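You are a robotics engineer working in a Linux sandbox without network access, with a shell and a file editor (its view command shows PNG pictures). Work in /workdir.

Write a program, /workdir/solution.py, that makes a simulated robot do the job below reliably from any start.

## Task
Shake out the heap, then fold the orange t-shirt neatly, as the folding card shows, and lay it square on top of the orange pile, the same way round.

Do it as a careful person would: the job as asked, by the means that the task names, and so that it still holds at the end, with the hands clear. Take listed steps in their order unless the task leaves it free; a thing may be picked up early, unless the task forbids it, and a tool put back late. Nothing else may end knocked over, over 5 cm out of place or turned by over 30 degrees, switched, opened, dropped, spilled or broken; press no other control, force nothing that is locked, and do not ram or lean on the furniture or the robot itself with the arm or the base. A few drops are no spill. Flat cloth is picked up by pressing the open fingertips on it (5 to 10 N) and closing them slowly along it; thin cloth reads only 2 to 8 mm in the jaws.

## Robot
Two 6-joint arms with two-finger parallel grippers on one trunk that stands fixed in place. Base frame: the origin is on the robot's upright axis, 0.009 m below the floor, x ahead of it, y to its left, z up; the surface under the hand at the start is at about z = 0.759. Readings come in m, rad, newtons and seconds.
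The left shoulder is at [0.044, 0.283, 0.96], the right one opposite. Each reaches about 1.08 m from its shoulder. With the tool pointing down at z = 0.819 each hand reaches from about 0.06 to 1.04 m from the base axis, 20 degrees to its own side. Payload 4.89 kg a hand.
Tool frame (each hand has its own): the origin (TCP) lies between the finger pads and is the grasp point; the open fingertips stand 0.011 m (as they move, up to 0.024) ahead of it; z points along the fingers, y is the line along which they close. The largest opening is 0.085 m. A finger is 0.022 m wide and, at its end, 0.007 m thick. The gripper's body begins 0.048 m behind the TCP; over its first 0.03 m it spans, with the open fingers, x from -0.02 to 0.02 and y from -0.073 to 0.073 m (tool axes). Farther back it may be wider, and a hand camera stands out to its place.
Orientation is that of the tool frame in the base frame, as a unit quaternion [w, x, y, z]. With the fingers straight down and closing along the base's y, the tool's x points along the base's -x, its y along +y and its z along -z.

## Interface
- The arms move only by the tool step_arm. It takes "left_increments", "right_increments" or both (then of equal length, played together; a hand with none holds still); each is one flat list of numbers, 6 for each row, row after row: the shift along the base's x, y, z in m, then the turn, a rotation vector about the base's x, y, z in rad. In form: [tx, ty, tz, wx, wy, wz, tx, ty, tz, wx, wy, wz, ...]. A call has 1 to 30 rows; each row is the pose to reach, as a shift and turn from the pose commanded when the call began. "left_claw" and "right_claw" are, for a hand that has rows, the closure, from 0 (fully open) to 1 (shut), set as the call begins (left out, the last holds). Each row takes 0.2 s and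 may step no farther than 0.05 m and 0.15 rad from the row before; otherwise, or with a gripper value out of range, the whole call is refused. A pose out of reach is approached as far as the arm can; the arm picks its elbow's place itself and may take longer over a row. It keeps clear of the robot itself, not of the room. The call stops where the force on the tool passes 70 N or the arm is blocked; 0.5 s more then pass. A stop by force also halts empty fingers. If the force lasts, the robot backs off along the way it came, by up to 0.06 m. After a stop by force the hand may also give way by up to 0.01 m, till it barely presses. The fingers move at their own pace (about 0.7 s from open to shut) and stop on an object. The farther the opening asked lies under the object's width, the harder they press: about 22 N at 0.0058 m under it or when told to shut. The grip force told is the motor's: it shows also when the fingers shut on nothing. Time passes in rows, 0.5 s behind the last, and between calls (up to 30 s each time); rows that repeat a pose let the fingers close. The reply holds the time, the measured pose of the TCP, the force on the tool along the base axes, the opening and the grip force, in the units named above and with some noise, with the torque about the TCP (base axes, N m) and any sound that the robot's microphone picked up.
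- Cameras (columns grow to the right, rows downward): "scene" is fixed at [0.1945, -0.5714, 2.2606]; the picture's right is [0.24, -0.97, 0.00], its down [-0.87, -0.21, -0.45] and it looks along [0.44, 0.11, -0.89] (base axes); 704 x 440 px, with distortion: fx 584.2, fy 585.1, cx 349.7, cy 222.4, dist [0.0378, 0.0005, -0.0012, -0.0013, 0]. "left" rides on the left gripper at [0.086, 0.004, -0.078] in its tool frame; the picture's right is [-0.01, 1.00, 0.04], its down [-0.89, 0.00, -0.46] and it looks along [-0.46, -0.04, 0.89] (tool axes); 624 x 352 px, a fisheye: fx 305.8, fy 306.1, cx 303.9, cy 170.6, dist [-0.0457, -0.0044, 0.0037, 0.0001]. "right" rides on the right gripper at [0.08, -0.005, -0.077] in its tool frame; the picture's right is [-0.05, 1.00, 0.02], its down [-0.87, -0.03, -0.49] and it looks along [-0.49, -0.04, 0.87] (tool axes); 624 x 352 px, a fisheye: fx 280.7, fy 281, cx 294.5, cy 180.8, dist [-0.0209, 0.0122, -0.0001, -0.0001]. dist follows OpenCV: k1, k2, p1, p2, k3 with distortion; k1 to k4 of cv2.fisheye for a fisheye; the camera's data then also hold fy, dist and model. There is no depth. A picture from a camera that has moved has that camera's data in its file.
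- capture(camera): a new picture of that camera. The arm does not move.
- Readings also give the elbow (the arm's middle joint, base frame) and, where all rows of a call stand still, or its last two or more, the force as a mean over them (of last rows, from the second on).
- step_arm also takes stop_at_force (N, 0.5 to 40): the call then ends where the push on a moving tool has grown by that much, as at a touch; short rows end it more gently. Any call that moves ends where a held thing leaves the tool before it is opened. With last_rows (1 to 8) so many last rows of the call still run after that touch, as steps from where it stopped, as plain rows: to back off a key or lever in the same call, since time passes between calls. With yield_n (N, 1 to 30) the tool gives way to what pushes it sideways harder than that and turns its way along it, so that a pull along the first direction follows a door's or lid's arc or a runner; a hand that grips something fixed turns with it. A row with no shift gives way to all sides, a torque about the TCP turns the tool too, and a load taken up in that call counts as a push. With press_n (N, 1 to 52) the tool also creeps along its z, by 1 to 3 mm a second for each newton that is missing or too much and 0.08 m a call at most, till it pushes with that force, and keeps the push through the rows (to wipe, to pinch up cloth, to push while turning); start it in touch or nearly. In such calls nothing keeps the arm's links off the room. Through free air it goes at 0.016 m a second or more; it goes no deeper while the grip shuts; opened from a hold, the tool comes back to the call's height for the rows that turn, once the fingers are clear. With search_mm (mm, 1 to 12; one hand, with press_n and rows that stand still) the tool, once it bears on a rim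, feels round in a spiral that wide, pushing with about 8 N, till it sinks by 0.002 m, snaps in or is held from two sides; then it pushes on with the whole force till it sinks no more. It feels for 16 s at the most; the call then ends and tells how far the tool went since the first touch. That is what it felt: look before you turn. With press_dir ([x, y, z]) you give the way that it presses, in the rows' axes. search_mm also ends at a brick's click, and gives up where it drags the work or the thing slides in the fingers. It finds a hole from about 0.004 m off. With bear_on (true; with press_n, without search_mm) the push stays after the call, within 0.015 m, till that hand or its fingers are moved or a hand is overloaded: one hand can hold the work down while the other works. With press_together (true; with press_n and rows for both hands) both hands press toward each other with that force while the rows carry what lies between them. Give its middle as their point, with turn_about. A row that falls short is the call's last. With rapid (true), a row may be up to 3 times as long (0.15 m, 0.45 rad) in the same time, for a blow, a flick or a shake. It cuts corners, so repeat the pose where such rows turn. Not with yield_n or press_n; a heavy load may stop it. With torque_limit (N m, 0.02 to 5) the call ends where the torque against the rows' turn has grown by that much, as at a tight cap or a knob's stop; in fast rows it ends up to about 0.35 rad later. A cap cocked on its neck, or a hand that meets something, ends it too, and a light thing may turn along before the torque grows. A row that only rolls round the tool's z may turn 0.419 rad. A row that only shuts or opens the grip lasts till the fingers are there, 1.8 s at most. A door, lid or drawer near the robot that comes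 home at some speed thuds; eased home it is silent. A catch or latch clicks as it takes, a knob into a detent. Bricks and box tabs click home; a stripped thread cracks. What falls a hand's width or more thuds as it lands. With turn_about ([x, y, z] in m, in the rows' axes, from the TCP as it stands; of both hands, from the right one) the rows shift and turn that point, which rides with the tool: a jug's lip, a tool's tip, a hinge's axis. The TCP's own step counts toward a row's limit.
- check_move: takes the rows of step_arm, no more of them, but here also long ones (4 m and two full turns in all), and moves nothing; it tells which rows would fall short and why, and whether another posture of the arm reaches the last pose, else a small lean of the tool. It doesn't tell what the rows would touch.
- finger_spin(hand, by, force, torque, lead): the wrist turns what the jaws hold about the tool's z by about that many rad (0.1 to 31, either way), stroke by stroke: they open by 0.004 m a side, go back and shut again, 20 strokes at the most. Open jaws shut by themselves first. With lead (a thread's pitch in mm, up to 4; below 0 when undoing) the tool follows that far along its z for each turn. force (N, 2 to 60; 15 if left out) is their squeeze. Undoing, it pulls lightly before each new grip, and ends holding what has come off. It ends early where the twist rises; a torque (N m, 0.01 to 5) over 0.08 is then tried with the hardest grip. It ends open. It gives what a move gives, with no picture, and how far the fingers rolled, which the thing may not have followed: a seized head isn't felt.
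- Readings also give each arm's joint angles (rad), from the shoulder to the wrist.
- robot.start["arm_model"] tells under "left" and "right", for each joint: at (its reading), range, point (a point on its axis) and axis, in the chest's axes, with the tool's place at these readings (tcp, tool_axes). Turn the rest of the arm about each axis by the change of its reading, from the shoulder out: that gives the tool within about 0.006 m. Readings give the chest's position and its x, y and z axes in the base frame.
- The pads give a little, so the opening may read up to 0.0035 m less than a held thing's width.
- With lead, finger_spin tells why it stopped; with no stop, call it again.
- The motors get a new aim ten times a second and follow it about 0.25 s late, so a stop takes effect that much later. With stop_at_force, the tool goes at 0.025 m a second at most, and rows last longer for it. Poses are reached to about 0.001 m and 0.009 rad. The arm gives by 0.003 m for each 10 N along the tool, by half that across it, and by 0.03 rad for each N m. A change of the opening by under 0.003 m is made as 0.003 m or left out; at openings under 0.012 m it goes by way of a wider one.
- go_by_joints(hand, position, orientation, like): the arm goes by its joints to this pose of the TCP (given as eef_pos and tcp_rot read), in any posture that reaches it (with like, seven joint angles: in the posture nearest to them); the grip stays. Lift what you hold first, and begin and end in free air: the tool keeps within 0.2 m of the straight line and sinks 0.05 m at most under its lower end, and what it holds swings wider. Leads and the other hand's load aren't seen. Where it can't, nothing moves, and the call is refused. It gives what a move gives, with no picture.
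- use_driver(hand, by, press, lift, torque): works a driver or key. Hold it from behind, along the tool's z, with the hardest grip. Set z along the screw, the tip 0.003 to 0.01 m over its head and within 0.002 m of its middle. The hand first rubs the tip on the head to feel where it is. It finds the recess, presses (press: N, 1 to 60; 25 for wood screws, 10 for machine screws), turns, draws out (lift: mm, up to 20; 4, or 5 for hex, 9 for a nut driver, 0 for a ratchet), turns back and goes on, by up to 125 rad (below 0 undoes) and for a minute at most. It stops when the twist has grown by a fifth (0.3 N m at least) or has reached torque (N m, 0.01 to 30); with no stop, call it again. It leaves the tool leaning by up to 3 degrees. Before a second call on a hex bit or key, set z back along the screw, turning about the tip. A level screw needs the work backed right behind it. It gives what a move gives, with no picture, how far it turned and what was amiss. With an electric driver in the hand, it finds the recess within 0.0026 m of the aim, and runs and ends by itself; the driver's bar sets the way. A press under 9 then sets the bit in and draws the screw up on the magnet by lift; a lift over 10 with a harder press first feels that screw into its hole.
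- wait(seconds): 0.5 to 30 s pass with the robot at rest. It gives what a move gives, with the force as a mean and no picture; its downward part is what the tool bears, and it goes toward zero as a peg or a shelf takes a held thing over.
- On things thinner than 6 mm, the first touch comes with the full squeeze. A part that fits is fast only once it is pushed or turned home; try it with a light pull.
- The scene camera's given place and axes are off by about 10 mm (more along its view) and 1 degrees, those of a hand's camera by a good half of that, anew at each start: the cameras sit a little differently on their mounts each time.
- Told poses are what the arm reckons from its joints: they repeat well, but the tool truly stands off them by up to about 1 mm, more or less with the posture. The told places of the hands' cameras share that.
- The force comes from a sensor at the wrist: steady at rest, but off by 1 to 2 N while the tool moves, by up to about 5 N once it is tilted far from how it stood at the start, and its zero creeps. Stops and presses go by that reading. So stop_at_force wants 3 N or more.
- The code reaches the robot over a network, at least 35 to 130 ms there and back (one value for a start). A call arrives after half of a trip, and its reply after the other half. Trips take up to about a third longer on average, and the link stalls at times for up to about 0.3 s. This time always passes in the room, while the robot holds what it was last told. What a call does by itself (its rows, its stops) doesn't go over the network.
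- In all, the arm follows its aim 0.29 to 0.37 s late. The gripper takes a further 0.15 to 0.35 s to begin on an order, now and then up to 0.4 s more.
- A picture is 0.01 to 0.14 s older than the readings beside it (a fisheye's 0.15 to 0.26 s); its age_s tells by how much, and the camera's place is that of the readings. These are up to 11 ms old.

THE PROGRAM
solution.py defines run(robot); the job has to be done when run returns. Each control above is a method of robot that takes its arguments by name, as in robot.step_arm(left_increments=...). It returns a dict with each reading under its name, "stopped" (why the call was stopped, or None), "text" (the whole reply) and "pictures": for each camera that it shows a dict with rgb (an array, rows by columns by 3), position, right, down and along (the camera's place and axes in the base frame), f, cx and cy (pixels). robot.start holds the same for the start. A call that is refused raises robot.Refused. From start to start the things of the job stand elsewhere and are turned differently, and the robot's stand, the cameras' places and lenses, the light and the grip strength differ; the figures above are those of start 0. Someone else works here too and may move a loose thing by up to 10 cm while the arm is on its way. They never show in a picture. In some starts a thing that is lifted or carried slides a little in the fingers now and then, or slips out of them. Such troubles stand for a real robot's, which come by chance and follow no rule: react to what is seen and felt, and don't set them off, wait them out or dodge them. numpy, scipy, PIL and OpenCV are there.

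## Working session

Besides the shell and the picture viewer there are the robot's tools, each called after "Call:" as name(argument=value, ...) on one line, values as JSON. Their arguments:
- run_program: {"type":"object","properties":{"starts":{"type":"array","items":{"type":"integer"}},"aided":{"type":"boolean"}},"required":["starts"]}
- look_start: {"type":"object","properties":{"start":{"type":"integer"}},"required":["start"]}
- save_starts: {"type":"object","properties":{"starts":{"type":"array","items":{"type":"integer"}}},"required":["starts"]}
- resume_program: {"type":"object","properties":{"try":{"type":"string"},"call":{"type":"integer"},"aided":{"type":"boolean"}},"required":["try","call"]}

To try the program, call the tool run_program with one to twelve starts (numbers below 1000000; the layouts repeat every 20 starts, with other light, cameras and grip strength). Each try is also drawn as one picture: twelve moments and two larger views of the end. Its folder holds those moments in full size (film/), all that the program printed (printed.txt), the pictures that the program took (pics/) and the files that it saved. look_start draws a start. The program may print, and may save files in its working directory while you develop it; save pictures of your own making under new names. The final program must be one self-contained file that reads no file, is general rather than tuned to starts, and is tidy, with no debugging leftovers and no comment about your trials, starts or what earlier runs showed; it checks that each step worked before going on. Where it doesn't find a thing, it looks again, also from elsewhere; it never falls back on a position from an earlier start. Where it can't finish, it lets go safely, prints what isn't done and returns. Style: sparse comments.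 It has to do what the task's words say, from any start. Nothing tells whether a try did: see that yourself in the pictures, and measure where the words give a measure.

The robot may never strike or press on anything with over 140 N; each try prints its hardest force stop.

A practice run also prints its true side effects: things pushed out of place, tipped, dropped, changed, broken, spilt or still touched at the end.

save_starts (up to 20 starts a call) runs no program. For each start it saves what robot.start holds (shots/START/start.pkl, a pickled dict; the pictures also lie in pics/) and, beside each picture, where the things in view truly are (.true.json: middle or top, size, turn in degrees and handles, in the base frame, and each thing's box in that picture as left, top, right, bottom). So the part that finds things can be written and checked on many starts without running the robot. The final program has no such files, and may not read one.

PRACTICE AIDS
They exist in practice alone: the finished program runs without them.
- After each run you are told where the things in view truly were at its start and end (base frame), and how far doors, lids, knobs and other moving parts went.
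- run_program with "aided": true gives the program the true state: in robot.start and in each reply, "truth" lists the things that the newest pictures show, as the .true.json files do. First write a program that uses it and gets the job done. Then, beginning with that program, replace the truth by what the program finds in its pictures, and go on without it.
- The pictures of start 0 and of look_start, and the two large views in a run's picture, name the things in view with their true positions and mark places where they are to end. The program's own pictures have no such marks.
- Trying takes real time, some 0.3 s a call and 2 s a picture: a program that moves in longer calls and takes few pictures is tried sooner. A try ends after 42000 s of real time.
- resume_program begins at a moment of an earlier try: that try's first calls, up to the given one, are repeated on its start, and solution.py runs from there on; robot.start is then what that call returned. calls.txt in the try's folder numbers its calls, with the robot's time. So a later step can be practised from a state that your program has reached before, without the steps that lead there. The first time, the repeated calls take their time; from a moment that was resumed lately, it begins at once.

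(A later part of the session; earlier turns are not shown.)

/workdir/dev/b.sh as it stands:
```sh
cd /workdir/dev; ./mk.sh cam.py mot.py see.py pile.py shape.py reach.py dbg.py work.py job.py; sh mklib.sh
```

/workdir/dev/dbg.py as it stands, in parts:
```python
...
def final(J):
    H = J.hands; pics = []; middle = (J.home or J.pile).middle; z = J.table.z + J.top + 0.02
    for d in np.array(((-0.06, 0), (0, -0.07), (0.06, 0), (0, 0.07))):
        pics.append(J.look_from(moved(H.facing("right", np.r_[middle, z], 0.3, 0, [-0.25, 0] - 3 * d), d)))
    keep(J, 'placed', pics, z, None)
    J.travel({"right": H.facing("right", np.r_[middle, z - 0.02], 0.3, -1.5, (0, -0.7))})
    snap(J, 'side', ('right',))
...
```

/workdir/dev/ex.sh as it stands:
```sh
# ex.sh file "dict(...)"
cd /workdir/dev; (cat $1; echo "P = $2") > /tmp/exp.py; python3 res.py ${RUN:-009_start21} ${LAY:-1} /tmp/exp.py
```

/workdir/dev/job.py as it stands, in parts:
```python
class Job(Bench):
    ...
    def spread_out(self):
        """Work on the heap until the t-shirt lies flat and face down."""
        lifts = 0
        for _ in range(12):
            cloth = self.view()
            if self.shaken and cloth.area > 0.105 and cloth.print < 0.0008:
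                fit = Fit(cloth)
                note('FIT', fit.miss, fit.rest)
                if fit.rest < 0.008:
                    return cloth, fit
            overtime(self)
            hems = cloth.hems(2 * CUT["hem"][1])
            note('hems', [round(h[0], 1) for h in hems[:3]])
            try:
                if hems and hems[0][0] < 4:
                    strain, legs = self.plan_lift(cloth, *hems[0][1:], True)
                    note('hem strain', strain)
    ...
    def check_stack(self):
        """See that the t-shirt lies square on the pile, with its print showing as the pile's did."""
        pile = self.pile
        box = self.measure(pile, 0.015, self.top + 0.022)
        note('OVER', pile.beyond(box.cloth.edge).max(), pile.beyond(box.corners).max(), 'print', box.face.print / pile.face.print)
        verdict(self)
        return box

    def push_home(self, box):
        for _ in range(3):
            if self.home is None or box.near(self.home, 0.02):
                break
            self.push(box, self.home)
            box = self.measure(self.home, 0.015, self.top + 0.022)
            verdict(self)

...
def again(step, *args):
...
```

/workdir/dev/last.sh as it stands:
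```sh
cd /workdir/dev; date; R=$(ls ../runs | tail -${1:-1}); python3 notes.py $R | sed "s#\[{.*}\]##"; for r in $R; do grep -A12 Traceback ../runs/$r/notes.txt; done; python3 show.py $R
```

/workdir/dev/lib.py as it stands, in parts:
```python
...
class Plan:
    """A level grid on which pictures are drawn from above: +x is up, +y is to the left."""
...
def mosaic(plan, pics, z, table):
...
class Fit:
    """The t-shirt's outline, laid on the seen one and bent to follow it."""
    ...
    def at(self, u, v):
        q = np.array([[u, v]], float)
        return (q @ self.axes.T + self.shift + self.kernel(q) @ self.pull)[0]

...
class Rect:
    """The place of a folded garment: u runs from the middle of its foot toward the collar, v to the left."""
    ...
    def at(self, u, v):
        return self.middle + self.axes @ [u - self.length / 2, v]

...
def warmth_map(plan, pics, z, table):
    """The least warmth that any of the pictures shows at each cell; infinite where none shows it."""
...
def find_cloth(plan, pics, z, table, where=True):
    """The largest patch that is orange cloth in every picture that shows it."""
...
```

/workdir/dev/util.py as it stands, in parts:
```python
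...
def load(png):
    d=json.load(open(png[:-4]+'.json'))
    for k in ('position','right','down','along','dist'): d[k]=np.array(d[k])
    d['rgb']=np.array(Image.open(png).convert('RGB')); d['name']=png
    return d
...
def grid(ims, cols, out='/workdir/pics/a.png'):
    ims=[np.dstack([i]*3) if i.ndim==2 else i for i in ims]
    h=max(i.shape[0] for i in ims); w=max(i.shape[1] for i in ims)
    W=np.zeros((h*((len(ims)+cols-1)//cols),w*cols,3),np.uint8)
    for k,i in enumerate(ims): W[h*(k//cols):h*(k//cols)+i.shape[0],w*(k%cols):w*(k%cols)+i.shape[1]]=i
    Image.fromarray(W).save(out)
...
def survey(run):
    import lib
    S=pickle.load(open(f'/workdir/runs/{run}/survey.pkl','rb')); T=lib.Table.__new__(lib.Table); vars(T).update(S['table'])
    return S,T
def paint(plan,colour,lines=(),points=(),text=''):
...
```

```bash
cd /workdir/dev && ls ../runs; grep -h "FIT" ../runs/00[89]*/notes.txt; cat util.py; for r in ../runs/009*; do ls $r | tr '\n' ' '; echo; done
```

```text
002_start1
003_start1
004_start3
004_start4
004_start9
005_start0
005_start1
005_start12
005_start14
005_start15
005_start16
005_start18
005_start2
005_start4
005_start6
005_start7
005_start8
006_start0
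006_start1
006_start12
006_start14
006_start15
006_start7
007_start0
008_start1
009_start20
009_start21
009_start23
009_start27
009_start32
009_start34
010_start21
011_start21
012_start21
013_start21
014_start21
015_start21
016_start21
FIT 0.0068759847727330485 0.0034806456441121678
FIT 0.009733839791980847 0.0039018385353270686
FIT 0.011046800856086038 0.003793635205163584
FIT 0.007630725227868278 0.00411056453624397
FIT 0.007383378181222993 0.004236475411696636
import json, glob, os
import numpy as np
from PIL import Image
def load(png):
    d=json.load(open(png[:-4]+'.json'))
    for k in ('position','right','down','along','dist'): d[k]=np.array(d[k])
    d['rgb']=np.array(Image.open(png).convert('RGB')); d['name']=png
    return d
def pics(run, cam=''):
    return [load(f) for f in sorted(glob.glob(f'/workdir/runs/{run}/pics/*{cam}.png'))]
def grid(ims, cols, out='/workdir/pics/a.png'):
    ims=[np.dstack([i]*3) if i.ndim==2 else i for i in ims]
    h=max(i.shape[0] for i in ims); w=max(i.shape[1] for i in ims)
    W=np.zeros((h*((len(ims)+cols-1)//cols),w*cols,3),np.uint8)
    for k,i in enumerate(ims): W[h*(k//cols):h*(k//cols)+i.shape[0],w*(k%cols):w*(k%cols)+i.shape[1]]=i
    Image.fromarray(W).save(out)
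import pickle
def withtool(P, s, width=0.085):
    from lib import cam_axes, Rot
    st=pickle.load(open(f'/workdir/shots/{s}/start.pkl','rb'))
    for p in P:
        h=p['name'].split('_')[-1][:-4]; p['camera']=h
        if h=='scene': continue
        w,x,y,z=st[h+'_tcp_rot']; R0=Rot.from_quat([x,y,z,w]).as_matrix(); q=st['pictures'][h]
        mp,mR=R0.T@(q['position']-np.array(st[h+'_eef_pos'])),R0.T@cam_axes(q).T
        R=cam_axes(p).T@mR.T
        p['tool']=(p['position']-R@mp,R,width)
    return P
def survey(run):
    import lib
    S=pickle.load(open(f'/workdir/runs/{run}/survey.pkl','rb')); T=lib.Table.__new__(lib.Table); vars(T).update(S['table'])
    return S,T
def paint(plan,colour,lines=(),points=(),text=''):
    import cv2
    im = np.ascontiguousarray(np.clip(colour * 225, 0, 255).astype(np.uint8))
    for k, l in enumerate(lines):
        cv2.polylines(im, [np.round(plan.pixel(l) * 16).astype(np.int32)], True, [(0, 0, 255), (0, 160, 0), (200, 0, 200)][k % 3], 1, cv2.LINE_AA, 4)
    for p in points: cv2.circle(im, tuple(int(v) for v in plan.pixel(p[:2])), 3, (0, 0, 0), -1)
    for k,t in enumerate(text.split('\n')): cv2.putText(im,t,(3,13+14*k),0,0.42,(200,0,0),1,cv2.LINE_AA)
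    return im
calls.txt film film.png notes.txt pics printed.txt solution.py survey.pkl v01_after_line.pkl v02_wide_held_left.jpg v02_wide_held_right.jpg v03_after_lift.pkl v04_half0.pkl v05_half1.pkl v06_half2.pkl v07_half0.pkl v08_half1.pkl v09_hem_held_left.jpg v09_hem_held_right.jpg v10_after_hem.pkl v11_side-1_held_left.jpg v11_side-1_held_right.jpg v12_side-1.pkl v13_side1_held_left.jpg v13_side1_held_right.jpg v14_side1.pkl v15_hemfold_held_left.jpg v15_hemfold_held_right.jpg v16_packet.pkl v17_hang_left.jpg v17_hang_right.jpg v17_hang_scene.jpg v18_over_right.jpg v18_over_scene.jpg v19_stack_held_left.jpg v19_stack_held_right.jpg v20_placed.pkl v21_side_right.jpg v21_side_scene.jpg 
calls.txt film film.png notes.txt pics printed.txt solution.py survey.pkl v01_after_line.pkl v02_wide_held_left.jpg v02_wide_held_right.jpg v03_after_lift.pkl v04_half0.pkl v05_half1.pkl v06_half2.pkl v07_half0.pkl v08_half1.pkl v09_hem_held_left.jpg v09_hem_held_right.jpg v10_after_hem.pkl v11_side-1_held_left.jpg v11_side-1_held_right.jpg v12_side-1.pkl v13_side1_held_left.jpg v13_side1_held_right.jpg v14_side1.pkl v15_hemfold_held_left.jpg v15_hemfold_held_right.jpg v16_packet.pkl v17_hang_left.jpg v17_hang_right.jpg v17_hang_scene.jpg v18_over_right.jpg v18_over_scene.jpg v19_stack_held_left.jpg v19_stack_held_right.jpg v20_placed.pkl v21_side_right.jpg v21_side_scene.jpg 
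calls.txt film film.png notes.txt pics printed.txt solution.py survey.pkl v01_after_line.pkl v02_wide_held_left.jpg v02_wide_held_right.jpg v03_after_lift.pkl v04_half0.pkl v05_half1.pkl v06_half2.pkl v07_half0.pkl v08_half1.pkl v09_hem_held_left.jpg v09_hem_held_right.jpg v10_after_hem.pkl v11_side-1_held_left.jpg v11_side-1_held_right.jpg v12_side-1.pkl v13_side1_held_left.jpg v13_side1_held_right.jpg v14_side1.pkl v15_hemfold_held_left.jpg v15_hemfold_held_right.jpg v16_packet.pkl v17_hang_left.jpg v17_hang_right.jpg v17_hang_scene.jpg v18_over_right.jpg v18_over_scene.jpg v19_stack_held_left.jpg v19_stack_held_right.jpg v20_placed.pkl v21_side_right.jpg v21_side_scene.jpg 
calls.txt film film.png notes.txt pics printed.txt solution.py survey.pkl v01_after_line.pkl v02_wide_held_left.jpg v02_wide_held_right.jpg 
calls.txt film film.png notes.txt pics printed.txt solution.py survey.pkl v01_after_line.pkl v02_wide_held_left.jpg v02_wide_held_right.jpg v03_after_lift.pkl v04_half0.pkl v05_half1.pkl v06_half2.pkl v07_half0.pkl v08_half1.pkl v09_hem_held_left.jpg v09_hem_held_right.jpg v10_after_hem.pkl v11_side-1_held_left.jpg v11_side-1_held_right.jpg v12_side-1.pkl v13_side1_held_left.jpg v13_side1_held_right.jpg v14_side1.pkl v15_hemfold_held_left.jpg v15_hemfold_held_right.jpg v16_packet.pkl v17_hang_left.jpg v17_hang_right.jpg v17_hang_scene.jpg v18_over_right.jpg v18_over_scene.jpg v19_stack_held_left.jpg v19_stack_held_right.jpg v20_placed.pkl v21_side_right.jpg v21_side_scene.jpg 
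calls.txt film film.png notes.txt pics printed.txt solution.py survey.pkl v01_after_line.pkl v02_wide_held_left.jpg v02_wide_held_right.jpg v03_after_lift.pkl v04_half0.pkl v05_half1.pkl v06_half2.pkl v07_half0.pkl v08_half1.pkl v09_hem_held_left.jpg v09_hem_held_right.jpg v10_after_hem.pkl v11_side-1_held_left.jpg v11_side-1_held_right.jpg v12_side-1.pkl v13_side1_held_left.jpg v13_side1_held_right.jpg v14_side1.pkl v15_hemfold_held_left.jpg v15_hemfold_held_right.jpg v16_packet.pkl v17_hang_left.jpg v17_hang_right.jpg v17_hang_scene.jpg v18_over_right.jpg v18_over_scene.jpg v19_stack_held_left.jpg v19_stack_held_right.jpg v20_placed.pkl v21_side_right.jpg v21_side_scene.jpg 
```

```bash
cd /workdir/dev && cat > t7.py <<'E'
from util import *
from lib import *
np.set_printoptions(precision=3,suppress=True)
ims=[]
for r in sorted(glob.glob('/workdir/runs/009*')):
    S,T=survey(os.path.basename(r))
    for f in sorted(glob.glob(r+'/*after_[hl][ei][mf]*.pkl')):
        V=pickle.load(open(f,'rb')); c=V['c']; plan=Plan(c-0.35,c+0.35,0.002)
        C=find_cloth(plan,V['pics'],V['z'],T,np.linalg.norm(plan.xy-S['pile'][:2],axis=-1)>0.17)
        F=Fit(C); d=lambda a,b:np.linalg.norm(F.at(*a)-F.at(*b))
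        dd=cKDTree(F.line).query(C.edge)[0].max(),cKDTree(C.edge).query(F.line)[0].max()
        bend=np.linalg.norm(F.line-(F.model@F.axes.T+F.shift),axis=1).max()
        print(f[-30:],round(C.area,4),round(C.print*1e4),np.array([F.miss,F.rest,*dd,bend])*1000,np.array([d((0,0),(0.42,0)),d((0,.16),(0,-.16)),d((.25,.16),(.25,-.16)),d((.325,.24),(.325,-.24))]))
        ims.append(paint(plan,mosaic(plan,V['pics'],V['z'],T)[0],[F.line],text=f[-30:]))
grid(ims,4)
E
python3 t7.py
```

```text
Traceback (most recent call last):
  File "/workdir/dev/t7.py", line 8, in <module>
    V=pickle.load(open(f,'rb')); c=V['c']; plan=Plan(c-0.35,c+0.35,0.002)
                                   ~^^^^^
KeyError: 'c'
```

View /workdir/pics/a.png

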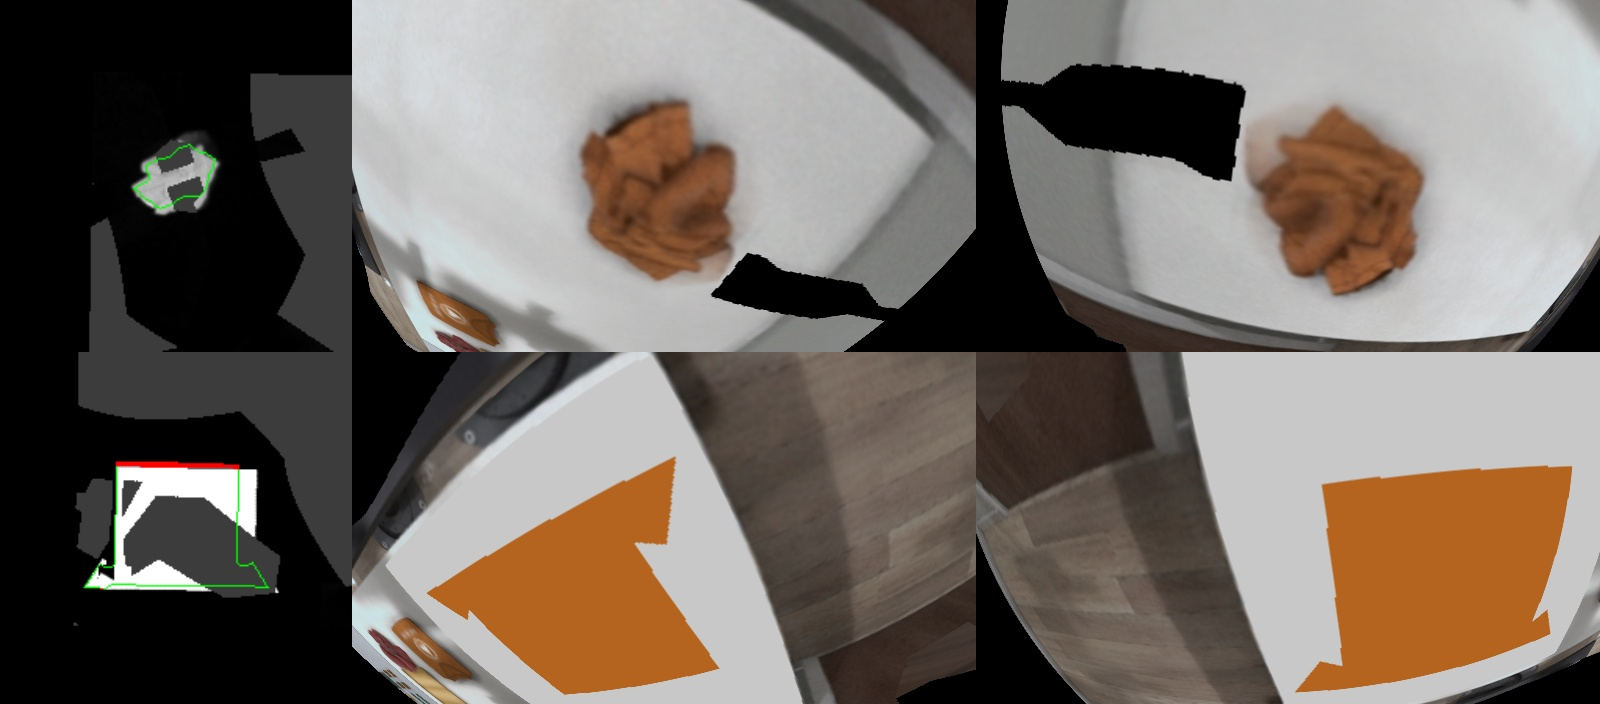

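```bash
cd /workdir/dev && sed -i "s/c=V\['c'\]/c=np.array(V['truth']['centre'][:2])/" t7.py && python3 t7.py
```

```text
009_start20/v03_after_lift.pkl 0.0954 13 [26.158  5.173 23.378 29.154 86.394] [0.28  0.305 0.316 0.442]
/009_start20/v10_after_hem.pkl 0.1452 0 [ 6.874  3.498  7.053 11.144 20.951] [0.443 0.314 0.32  0.464]
009_start21/v03_after_lift.pkl 0.0976 13 [25.635  4.483 17.291 22.33  81.554] [0.286 0.312 0.311 0.437]
/009_start21/v10_after_hem.pkl 0.1429 0 [ 9.739  3.88  15.125 17.254 34.95 ] [0.448 0.314 0.317 0.421]
009_start23/v03_after_lift.pkl 0.1064 21 [23.765  5.025 26.657 32.544 88.293] [0.295 0.32  0.325 0.492]
/009_start23/v10_after_hem.pkl 0.1397 0 [11.01   3.698 10.91  13.148 36.616] [0.447 0.3   0.305 0.428]
009_start32/v03_after_lift.pkl 0.0985 14 [25.676  5.163 27.91  20.651 74.548] [0.286 0.313 0.311 0.432]
/009_start32/v10_after_hem.pkl 0.1439 0 [ 7.65   4.187 11.009 14.414 22.95 ] [0.442 0.315 0.323 0.445]
009_start34/v03_after_lift.pkl 0.0988 13 [25.767  4.573 20.341 19.524 84.917] [0.277 0.316 0.322 0.444]
/009_start34/v10_after_hem.pkl 0.1397 0 [ 7.308  4.171 15.297 12.466 25.939] [0.42  0.326 0.322 0.443]
```

View /workdir/pics/a.png

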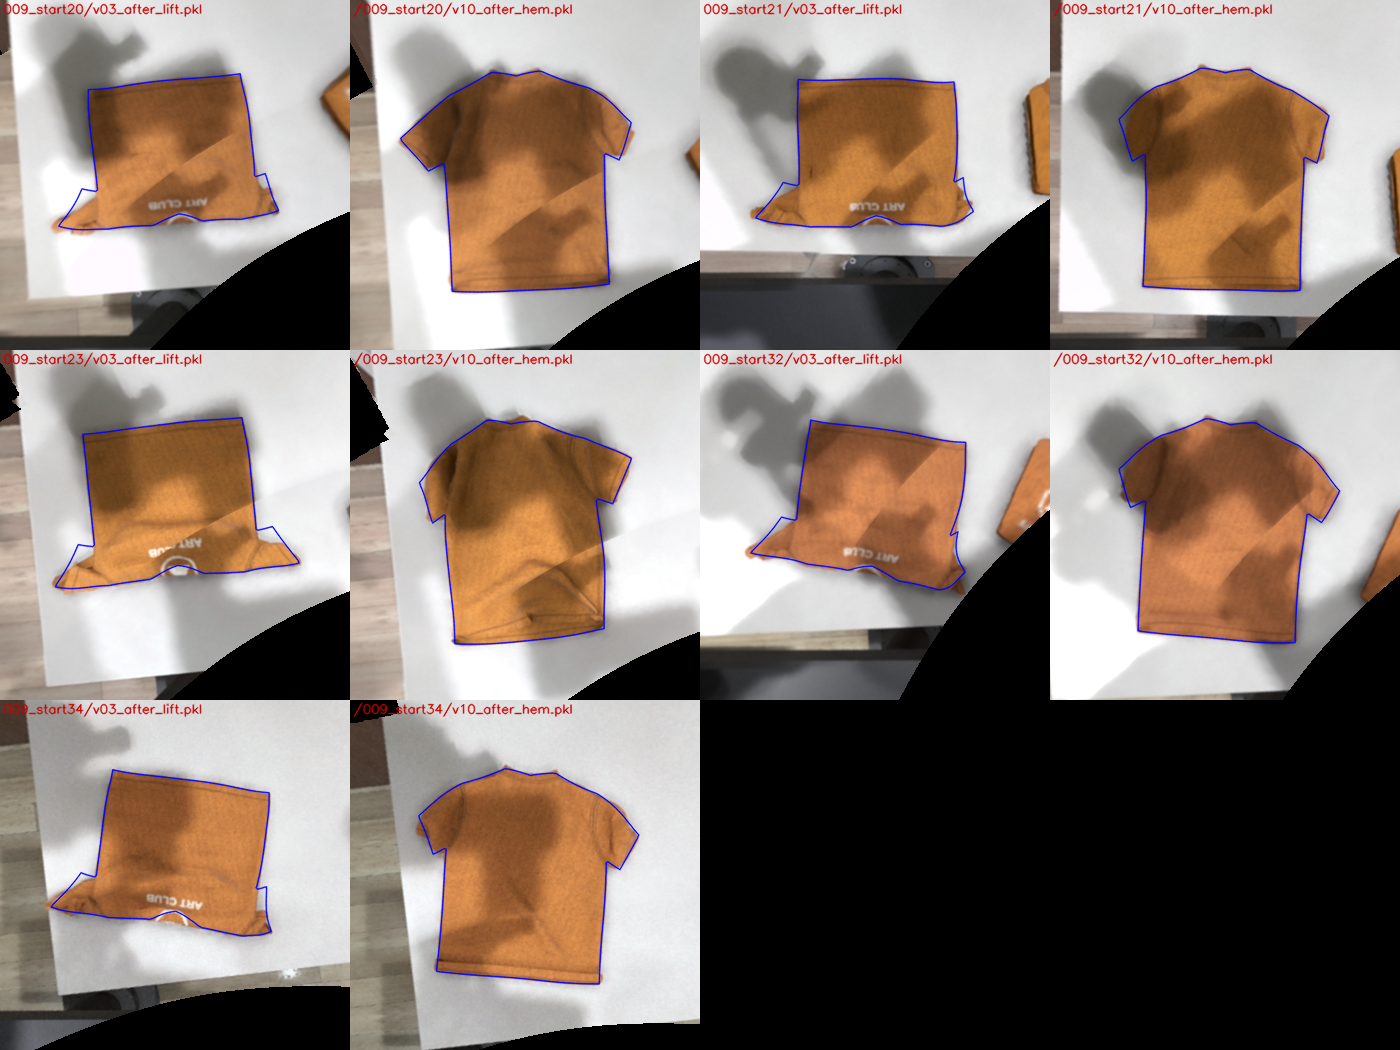

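```bash
cd /workdir/dev && python3 - <<'E'
s=open('job.py').read()
s=s.replace("cloth.area > 0.105 and","cloth.area > 0.115 and")
s=s.replace("if fit.rest < 0.008:","if fit.miss < 0.016 and fit.rest < 0.007 and np.linalg.norm(fit.at(0.42, 0) - fit.at(0, 0)) > 0.39:")
open('job.py','w').write(s)
E
sh b.sh; python3 fake.py 1; cut -c1-200 /tmp/fake/notes.txt | tail -52
```

```text
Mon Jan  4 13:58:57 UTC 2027
n
    return step(*args)
  File "/workdir/solution.py", line 1415, in stack
    raise Missed("both hands cannot reach the packet and the pile")
Missed: both hands cannot reach the packet and the pile

sim 313.3999999999997
== press real 17 sim 226.2 L [0.42  0.397 1.002] 0.085 [0. 0. 0.] R [ 0.627 -0.033  0.755] 0.085 [0. 0. 0.] ['']
== press2 real 17 sim 227.2 L [0.42  0.397 1.002] 0.085 [0. 0. 0.] R [0.63  0.013 0.755] 0.085 [0. 0. 0.] ['']
HOVER v26_hover 0.0
== press real 17 sim 234.6 L [0.42  0.397 1.002] 0.085 [0. 0. 0.] R [ 0.441 -0.516  0.77 ] 0.085 [0. 0. 0.] ['']
== press2 real 17 sim 236.6 L [0.42  0.397 1.002] 0.085 [0. 0. 0.] R [ 0.501 -0.284  0.77 ] 0.085 [0. 0. 0.] ['']
== view v27_box area 0.0364 print 0 real 17 sim 243.0 L [0.42  0.397 1.002] 0.085 [0. 0. 0.] R [ 0.765 -0.033  1.055] 0.085 [0. 0. 0.] ['']
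BOX [ 0.627 -0.033] 3.120496202746857 [0.21  0.174] 0.0045470492693995695 0.994626280914215 print 0.0
== view v28_box area 0.0361 print 0 real 17 sim 247.2 L [0.42  0.397 1.002] 0.085 [0. 0. 0.] R [ 0.76  -0.083  1.055] 0.085 [0. 0. 0.] ['']
BOX [ 0.627 -0.033] 3.1267181897965113 [0.21  0.173] 0.004968228668964583 0.9962917289090785 print 0.0
== view v29_box area 0.0272 print 6021 real 18 sim 251.8 L [0.42  0.397 1.002] 0.085 [0. 0. 0.] R [ 0.51  -0.14   1.055] 0.085 [0. 0. 0.] ['']
BOX [ 0.441 -0.487] 0.03689472312055997 [0.206 0.131] 0.005371284096072029 1.006902740863306 print 41.962500000000006
== view v30_box area 0.0351 print 6608 real 18 sim 257.0 L [0.42  0.397 1.002] 0.085 [0. 0. 0.] R [ 0.572 -0.458  1.055] 0.085 [0. 0. 0.] ['']
BOX [ 0.441 -0.515] 0.045005897958331875 [0.199 0.178] 0.006611967547868636 0.992764941747983 print 42.2325
== view v31_box area 0.0347 print 6680 real 18 sim 261.2 L [0.42  0.397 1.002] 0.085 [0. 0. 0.] R [ 0.574 -0.456  1.055] 0.085 [0. 0. 0.] ['']
BOX [ 0.441 -0.516] 0.04499518261435004 [0.2   0.176] 0.0065866306312202805 0.9900531881619196 print 40.995
strain 12.879179665106456
MISSED
== view v32_box area 0.0362 print 0 real 18 sim 266.6 L [0.42  0.397 1.002] 0.085 [0. 0. 0.] R [ 0.76  -0.081  1.055] 0.085 [0. 0. 0.] ['']
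BOX [ 0.627 -0.033] 3.1240913618438353 [0.21  0.173] 0.00468328856927476 0.9946019471398863 print 0.0
== view v33_box area 0.0348 print 6631 real 19 sim 272.6 L [0.42  0.397 1.002] 0.085 [0. 0. 0.] R [ 0.574 -0.458  1.055] 0.085 [0. 0. 0.] ['']
BOX [ 0.441 -0.516] 0.0459702336137041 [0.199 0.176] 0.006435494656919782 0.9914360303143209 print 40.635000000000005
PLAN [ 0.501 -0.284] -0.554023313129706 [0.63  0.013] 3.141592653589793
HOVER v34_hover 0.0
== press real 22 sim 278.4 L [0.42  0.397 1.002] 0.085 [0. 0. 0.] R [ 0.627 -0.033  0.755] 0.085 [0. 0. 0.] ['']
== press2 real 22 sim 279.4 L [0.42  0.397 1.002] 0.085 [0. 0. 0.] R [0.63  0.013 0.755] 0.085 [0. 0. 0.] ['']
HOVER v35_hover 0.0
== press real 22 sim 286.8 L [0.42  0.397 1.002] 0.085 [0. 0. 0.] R [ 0.441 -0.516  0.77 ] 0.085 [0. 0. 0.] ['']
== press2 real 22 sim 288.8 L [0.42  0.397 1.002] 0.085 [0. 0. 0.] R [ 0.501 -0.284  0.77 ] 0.085 [0. 0. 0.] ['']
== view v36_box area 0.0364 print 0 real 22 sim 295.2 L [0.42  0.397 1.002] 0.085 [0. 0. 0.] R [ 0.765 -0.033  1.055] 0.085 [0. 0. 0.] ['']
BOX [ 0.627 -0.033] 3.1207221243912278 [0.21  0.174] 0.004536198228888275 0.9941468125269236 print 0.0
== view v37_box area 0.0361 print 0 real 23 sim 299.4 L [0.42  0.397 1.002] 0.085 [0. 0. 0.] R [ 0.76  -0.083  1.055] 0.085 [0. 0. 0.] ['']
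BOX [ 0.627 -0.033] 3.127269468080641 [0.21  0.173] 0.004949543547653881 0.9962647371699171 print 0.0
== view v38_box area 0.0272 print 6021 real 23 sim 304.0 L [0.42  0.397 1.002] 0.085 [0. 0. 0.] R [ 0.51  -0.14   1.055] 0.085 [0. 0. 0.] ['']
BOX [ 0.441 -0.487] 0.03689472312055997 [0.206 0.131] 0.005371284096072029 1.006902740863306 print 41.962500000000006
== view v39_box area 0.0351 print 6608 real 23 sim 309.2 L [0.42  0.397 1.002] 0.085 [0. 0. 0.] R [ 0.572 -0.458  1.055] 0.085 [0. 0. 0.] ['']
BOX [ 0.441 -0.515] 0.045005897958331875 [0.199 0.178] 0.006611967547868636 0.992764941747983 print 42.2325
== view v40_box area 0.0347 print 6680 real 23 sim 313.4 L [0.42  0.397 1.002] 0.085 [0. 0. 0.] R [ 0.574 -0.456  1.055] 0.085 [0. 0. 0.] ['']
BOX [ 0.441 -0.516] 0.04499518261435004 [0.2   0.176] 0.0065866306312202805 0.9900531881619196 print 40.995
strain 12.87912013488865
Traceback (most recent call last):
  File "/workdir/solution.py", line 1459, in run
    job.work()
    ~~~~~~~~^^
  File "/workdir/solution.py", line 1441, in work
    again(self.stack)
    ~~~~~^^^^^^^^^^^^
  File "/workdir/solution.py", line 1452, in again
    return step(*args)
  File "/workdir/solution.py", line 1415, in stack
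    raise Missed("both hands cannot reach the packet and the pile")
Missed: both hands cannot reach the packet and the pile
```

```bash
cd /workdir/dev && cat > y1.py <<'E'

def experiment(J,H,T,robot):
    J.packet=Rect(np.array([0.615,-0.085]),0,0.21,0.175)
    again(J.stack)
    J.push_home(J.check_stack())
    final(J)
E
sh ex.sh y1.py "{}"; cat show.py notes.py
```

```text
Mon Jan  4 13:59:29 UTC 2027
"""show.py runs... : one row per run: snaps, placed colour and height"""
import sys,shutil
from st3d import *
rows=[]
for run in sys.argv[1:]:
    d=f'/workdir/runs/{run}'
    if not os.path.exists(d+'/survey.pkl'): shutil.copy(sorted(glob.glob(f'/workdir/runs/*_{run.split("_")[1]}/survey.pkl'))[0],d)
    ims=[(cv2.resize(cv2.imread(f)[:,110:500,::-1],(277,250),interpolation=cv2.INTER_AREA) if 'right' in f else cv2.resize(cv2.imread(f)[219::-1,404:204:-1,::-1],(227,250))) for f in sorted(glob.glob(d+'/v*.jpg')) if 'held_left' not in f]
    for f in sorted(glob.glob(d+'/v*box.pkl')):
        V=pickle.load(open(f,'rb')); c=V['c']; plan=Plan(c-0.16,c+0.16,0.32/250)
        ims.append(paint(plan,mosaic(plan,V['pics'][1:2],V['z'],survey(run)[1])[0],text=os.path.basename(f)))
    for f in sorted(glob.glob(d+'/v*placed*.pkl')+glob.glob(d+'/v*3d.pkl')): ims+=render(f,250)
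    rows+=[np.hstack(ims[i:i+7]) for i in range(0,len(ims),7)]
grid(rows,1)
import sys,re
for f in sys.argv[1:]:
    out=[];last=0;real=0
    for l in open(f'/workdir/runs/{f}/notes.txt'):
        m=re.match(r'== (.*) real (\d+) sim ([\d.]+) L \[(.*?)\] ([\d.e-]+) \[(.*?)\] R \[(.*?)\] ([\d.e-]+) \[(.*?)\] ?(.*)',l)
        if not m:
            if re.match(r'[A-Z]{3}|layout|hem|strain|follow',l): out.append('['+re.sub(r'(\.\d{3})\d+',r'\1',l.strip().replace('np.float64',''))+']')
            continue
        n=m[1]; dt=float(m[3])-last; last=float(m[3]); real=m[2]
        F=lambda s:round(sum(float(x)**2 for x in s.split())**.5)
        W=lambda s:'-' if float(s)>0.017 else '%.1f'%(float(s)*1000)
        ex=m[10] if m[10] and 'changed by as much' not in m[10] else ''
        if n.startswith('view'): out.append(n[5:].replace('area ','').replace('print ','p'))
        elif n.startswith('press'): out.append(f'F{F(m[6])}/{F(m[9])}')
        elif n.startswith(('shut','spread')) or ex:
            out.append(f"{n}({dt:.0f}s {W(m[5])}/{W(m[8])}){ex[:200]}")
    print(f,'real',real,' '.join(out)); print()
```

Call:
resume_program(try="009_start21", call=124, aided=true)

```text
start 21: the program ran to its end; ended at 371 s after 91 calls; force stops 0; side effects: none; picture: runs/017_start21/film.png
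truly, at the start (base frame, m): orange t-shirt middle [0.742, 0.011, 0.79], its own corners (two of the hem, then the upper outer ends) [[0.82, -0.002, 0.76], [0.748, 0.006, 0.76], [0.716, 0.118, 0.759], [0.778, -0.076, 0.759]], the middle of its top edge [0.666, 0.052, 0.763], 20% lying open; folded orange t-shirt middle [0.441, -0.507, 0.788]; folded orange t-shirt middle [0.441, -0.507, 0.768]; light switch rocker middle [1.002, 0.005, 1.201], turned to 7.0 degrees (shut -7.0, open 7.0)
truly, at the end (base frame, m): orange t-shirt middle [0.397, -0.497, 0.81], its own corners (two of the hem, then the upper outer ends) [[0.503, -0.484, 0.801], [0.502, -0.536, 0.806], [0.422, -0.537, 0.809], [0.422, -0.454, 0.811]], the middle of its top edge [0.51, -0.49, 0.806], 24% lying open; folded orange t-shirt middle [0.42, -0.498, 0.787]; folded orange t-shirt middle [0.42, -0.499, 0.768]; red drape middle [0.389, -0.775, 0.777], its own corners [[0.356, -0.759, 0.759], [0.31, -0.827, 0.776], [0.462, -0.833, 0.759], [0.411, -0.686, 0.759]], 28% lying open
truly, parts that move: light switch rocker turns from -7 (shut) to 7 (open) degrees: 7 at the start, 7 to 7 on the way, 7 at the end
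```

```bash
cd /workdir/dev && sh last.sh
```

```text
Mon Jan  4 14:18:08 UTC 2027
017_start21 real 1065 v01_box 0.0379 p0 [BOX [ 0.609 -0.087] -0.013 [0.218 0.172] 0.004 1.009 print 0.0] v02_box 0.0373 p8896 [BOX [ 0.439 -0.508] 0.047 [0.213 0.177] 0.005 0.991 print 48.285] [PLAN [ 0.499 -0.276] -0.552 [0.63  0.013] 2.443] [HOVER v03_hover 0.0] F1/4 F1/3 [HOVER v04_hover 0.0] F1/2 F2/2 v05_box 0.0376 p0 [BOX [0.637 0.016] 2.335 [0.214 0.175] 0.004 1.008 print 0.0] v06_box 0.0365 p8606 [BOX [ 0.496 -0.281] -0.528 [0.213 0.173] 0.006 0.988 print 46.08] [strain 0.202] [HOVER v07_hover 4.0] F6/6 shut(2s 5.9/6.2) v08_box 0.0271 p351 [BOX [ 0.505 -0.287] -0.546 [0.189 0.171] 0.035 0.838 print 43.785] [OVER 0.014 0.001 print 0.950] [VERDICT pile [0.497, -0.285, 0.787] -30 [[-101, -70], [98, -93], [104, 93], [-101, 70]] under [[13, 3], [13, 1]] shirt [[-102, -83], [89, -76], [81, 89], [-102, 85]] neck [102, 14] top 33] [HOVER v09_hover 0.0] F2/1 v10_box 0.0266 p428 [BOX [ 0.434 -0.493] -0.052 [0.187 0.17 ] 0.045 0.838 print 43.74] [VERDICT pile [0.421, -0.494, 0.787] -7 [[-104, -70], [98, -80], [117, 80], [-111, 70]] under [[6, 8], [6, 7]] shirt [[-113, 83], [-105, -85], [86, -66], [69, 98]] neck [94, 25] top 33] [HOVER v11_hover 0.0] F2/1 v12_box 0.0256 p428 [BOX [ 0.433 -0.496] -0.032 [0.185 0.168] 0.043 0.822 print 44.167] [VERDICT pile [0.42, -0.497, 0.787] -6 [[-104, -70], [98, -80], [117, 80], [-111, 70]] under [[6, 8], [6, 7]] shirt [[-112, 83], [-105, -85], [86, -67], [69, 97]] neck [95, 23] top 33] [HOVER v13_hover 0.0] F1/1 v14_box 0.0257 p446 [BOX [ 0.433 -0.497] -0.034 [0.186 0.168] 0.042 0.820 print 44.122] [VERDICT pile [0.42, -0.498, 0.787] -5 [[-110, 70], [-105, -70], [97, -80], [118, 80]] under [[6, 8], [6, 7]] shirt [[-113, 83], [-105, -84], [86, -66], [70,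 97]] neck [95, 24] top 33] v15_placed None pNone
```

View /workdir/pics/a.png

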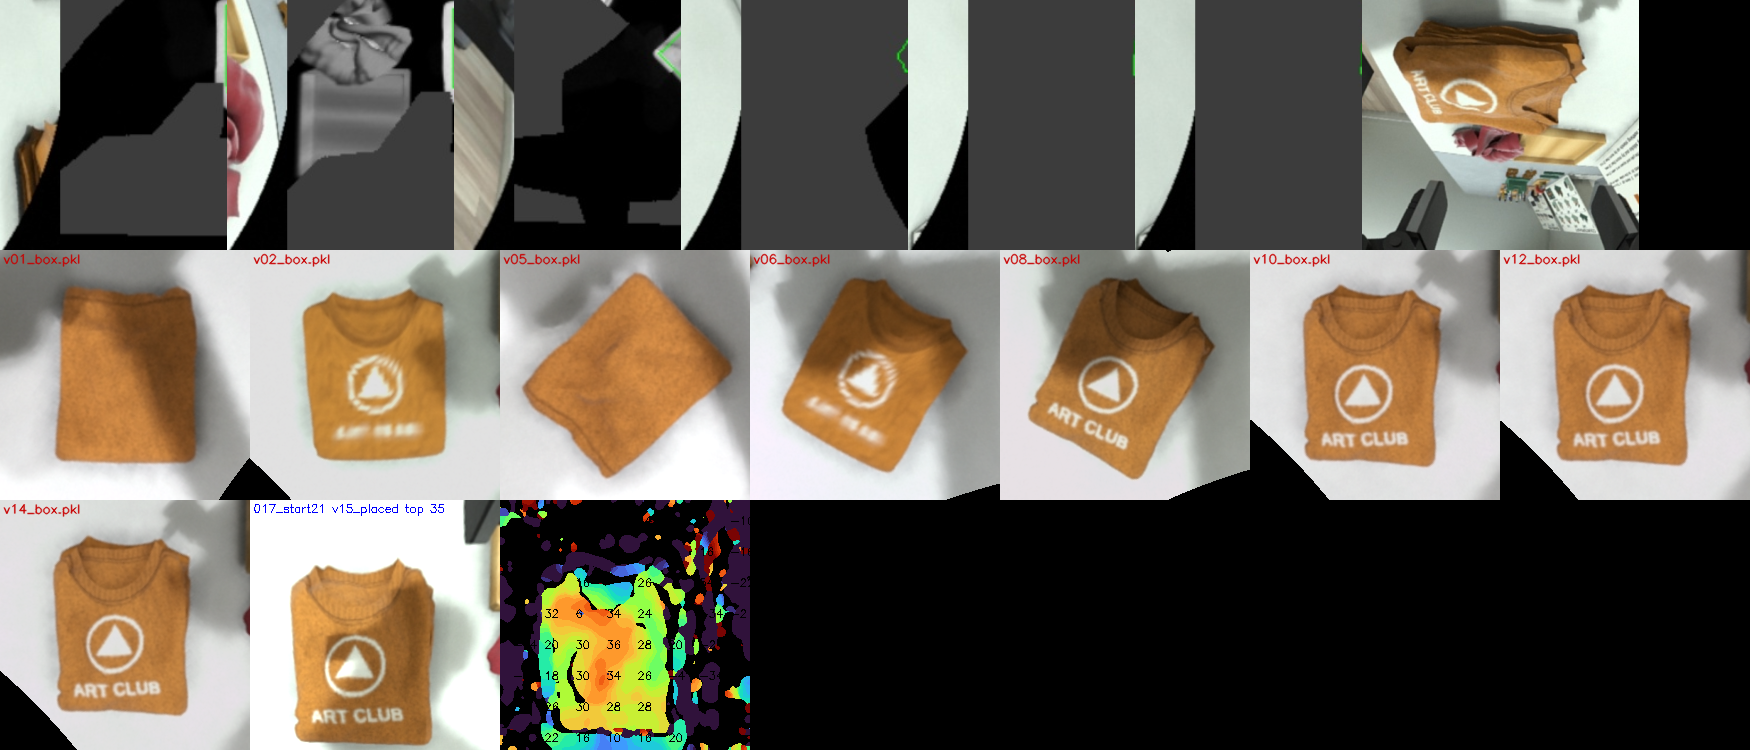

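```bash
cd /workdir/dev && cat > t8.py <<'E'
import sys
from util import *
from lib import *
run=sys.argv[1]; S,T=survey(run); ims=[]
for n in sys.argv[2:]:
    f=glob.glob(f'/workdir/runs/{run}/v{n}_*.pkl')[0]; V=pickle.load(open(f,'rb')); c=V['c']; plan=Plan(c-0.17,c+0.17,0.001)
    C=find_cloth(plan,V['pics'],T.z+0.015,T)
    P=[np.array(t['corners'])[:,:2] for t in V['all'] if 'corners' in t and 't-shirt' in t['name']]
    for p in V['pics']: ims.append(paint(plan,mosaic(plan,[p],T.z+0.015,T)[0],[C.edge]+P))
    ims.append((np.clip(warmth_map(plan,V['pics'],T.z+0.015,T),0,.6)*400).astype(np.uint8))
grid(ims,4)
E
python3 t8.py 017_start21 06 08 10; python3 -c "
import pickle;V=pickle.load(open('/workdir/runs/017_start21/v10_box.pkl','rb'))
for t in V['all']: print(t)"
```

```text
{'name': 'orange t-shirt', 'centre': [0.398, -0.492, 0.81], 'corners': [[0.312, -0.405, 0.806], [0.3, -0.573, 0.806], [0.492, -0.577, 0.81], [0.494, -0.412, 0.814]], 'top_z': 0.832, 'own_corners': [[0.504, -0.482, 0.801], [0.502, -0.534, 0.806], [0.422, -0.533, 0.809], [0.423, -0.449, 0.811]], 'lies_open': 0.24, 'neck': [0.511, -0.488, 0.806]}
{'name': 'folded orange t-shirt', 'centre': [0.421, -0.494, 0.787], 'corners': [[0.303, -0.558, 0.788], [0.502, -0.592, 0.794], [0.54, -0.436, 0.794], [0.312, -0.419, 0.789]], 'top_z': 0.799}
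{'name': 'folded orange t-shirt', 'centre': [0.421, -0.495, 0.768], 'corners': [[0.302, -0.559, 0.77], [0.503, -0.591, 0.775], [0.541, -0.436, 0.774], [0.311, -0.421, 0.771]], 'top_z': 0.778}
{'name': 'folding card', 'centre': [0.827, -0.721, 0.865], 'size': [0.34, 0.163, 0.213], 'yaw': -81.0, 'tilt': 0, 'foot_top_z': [0.758, 0.972]}
```

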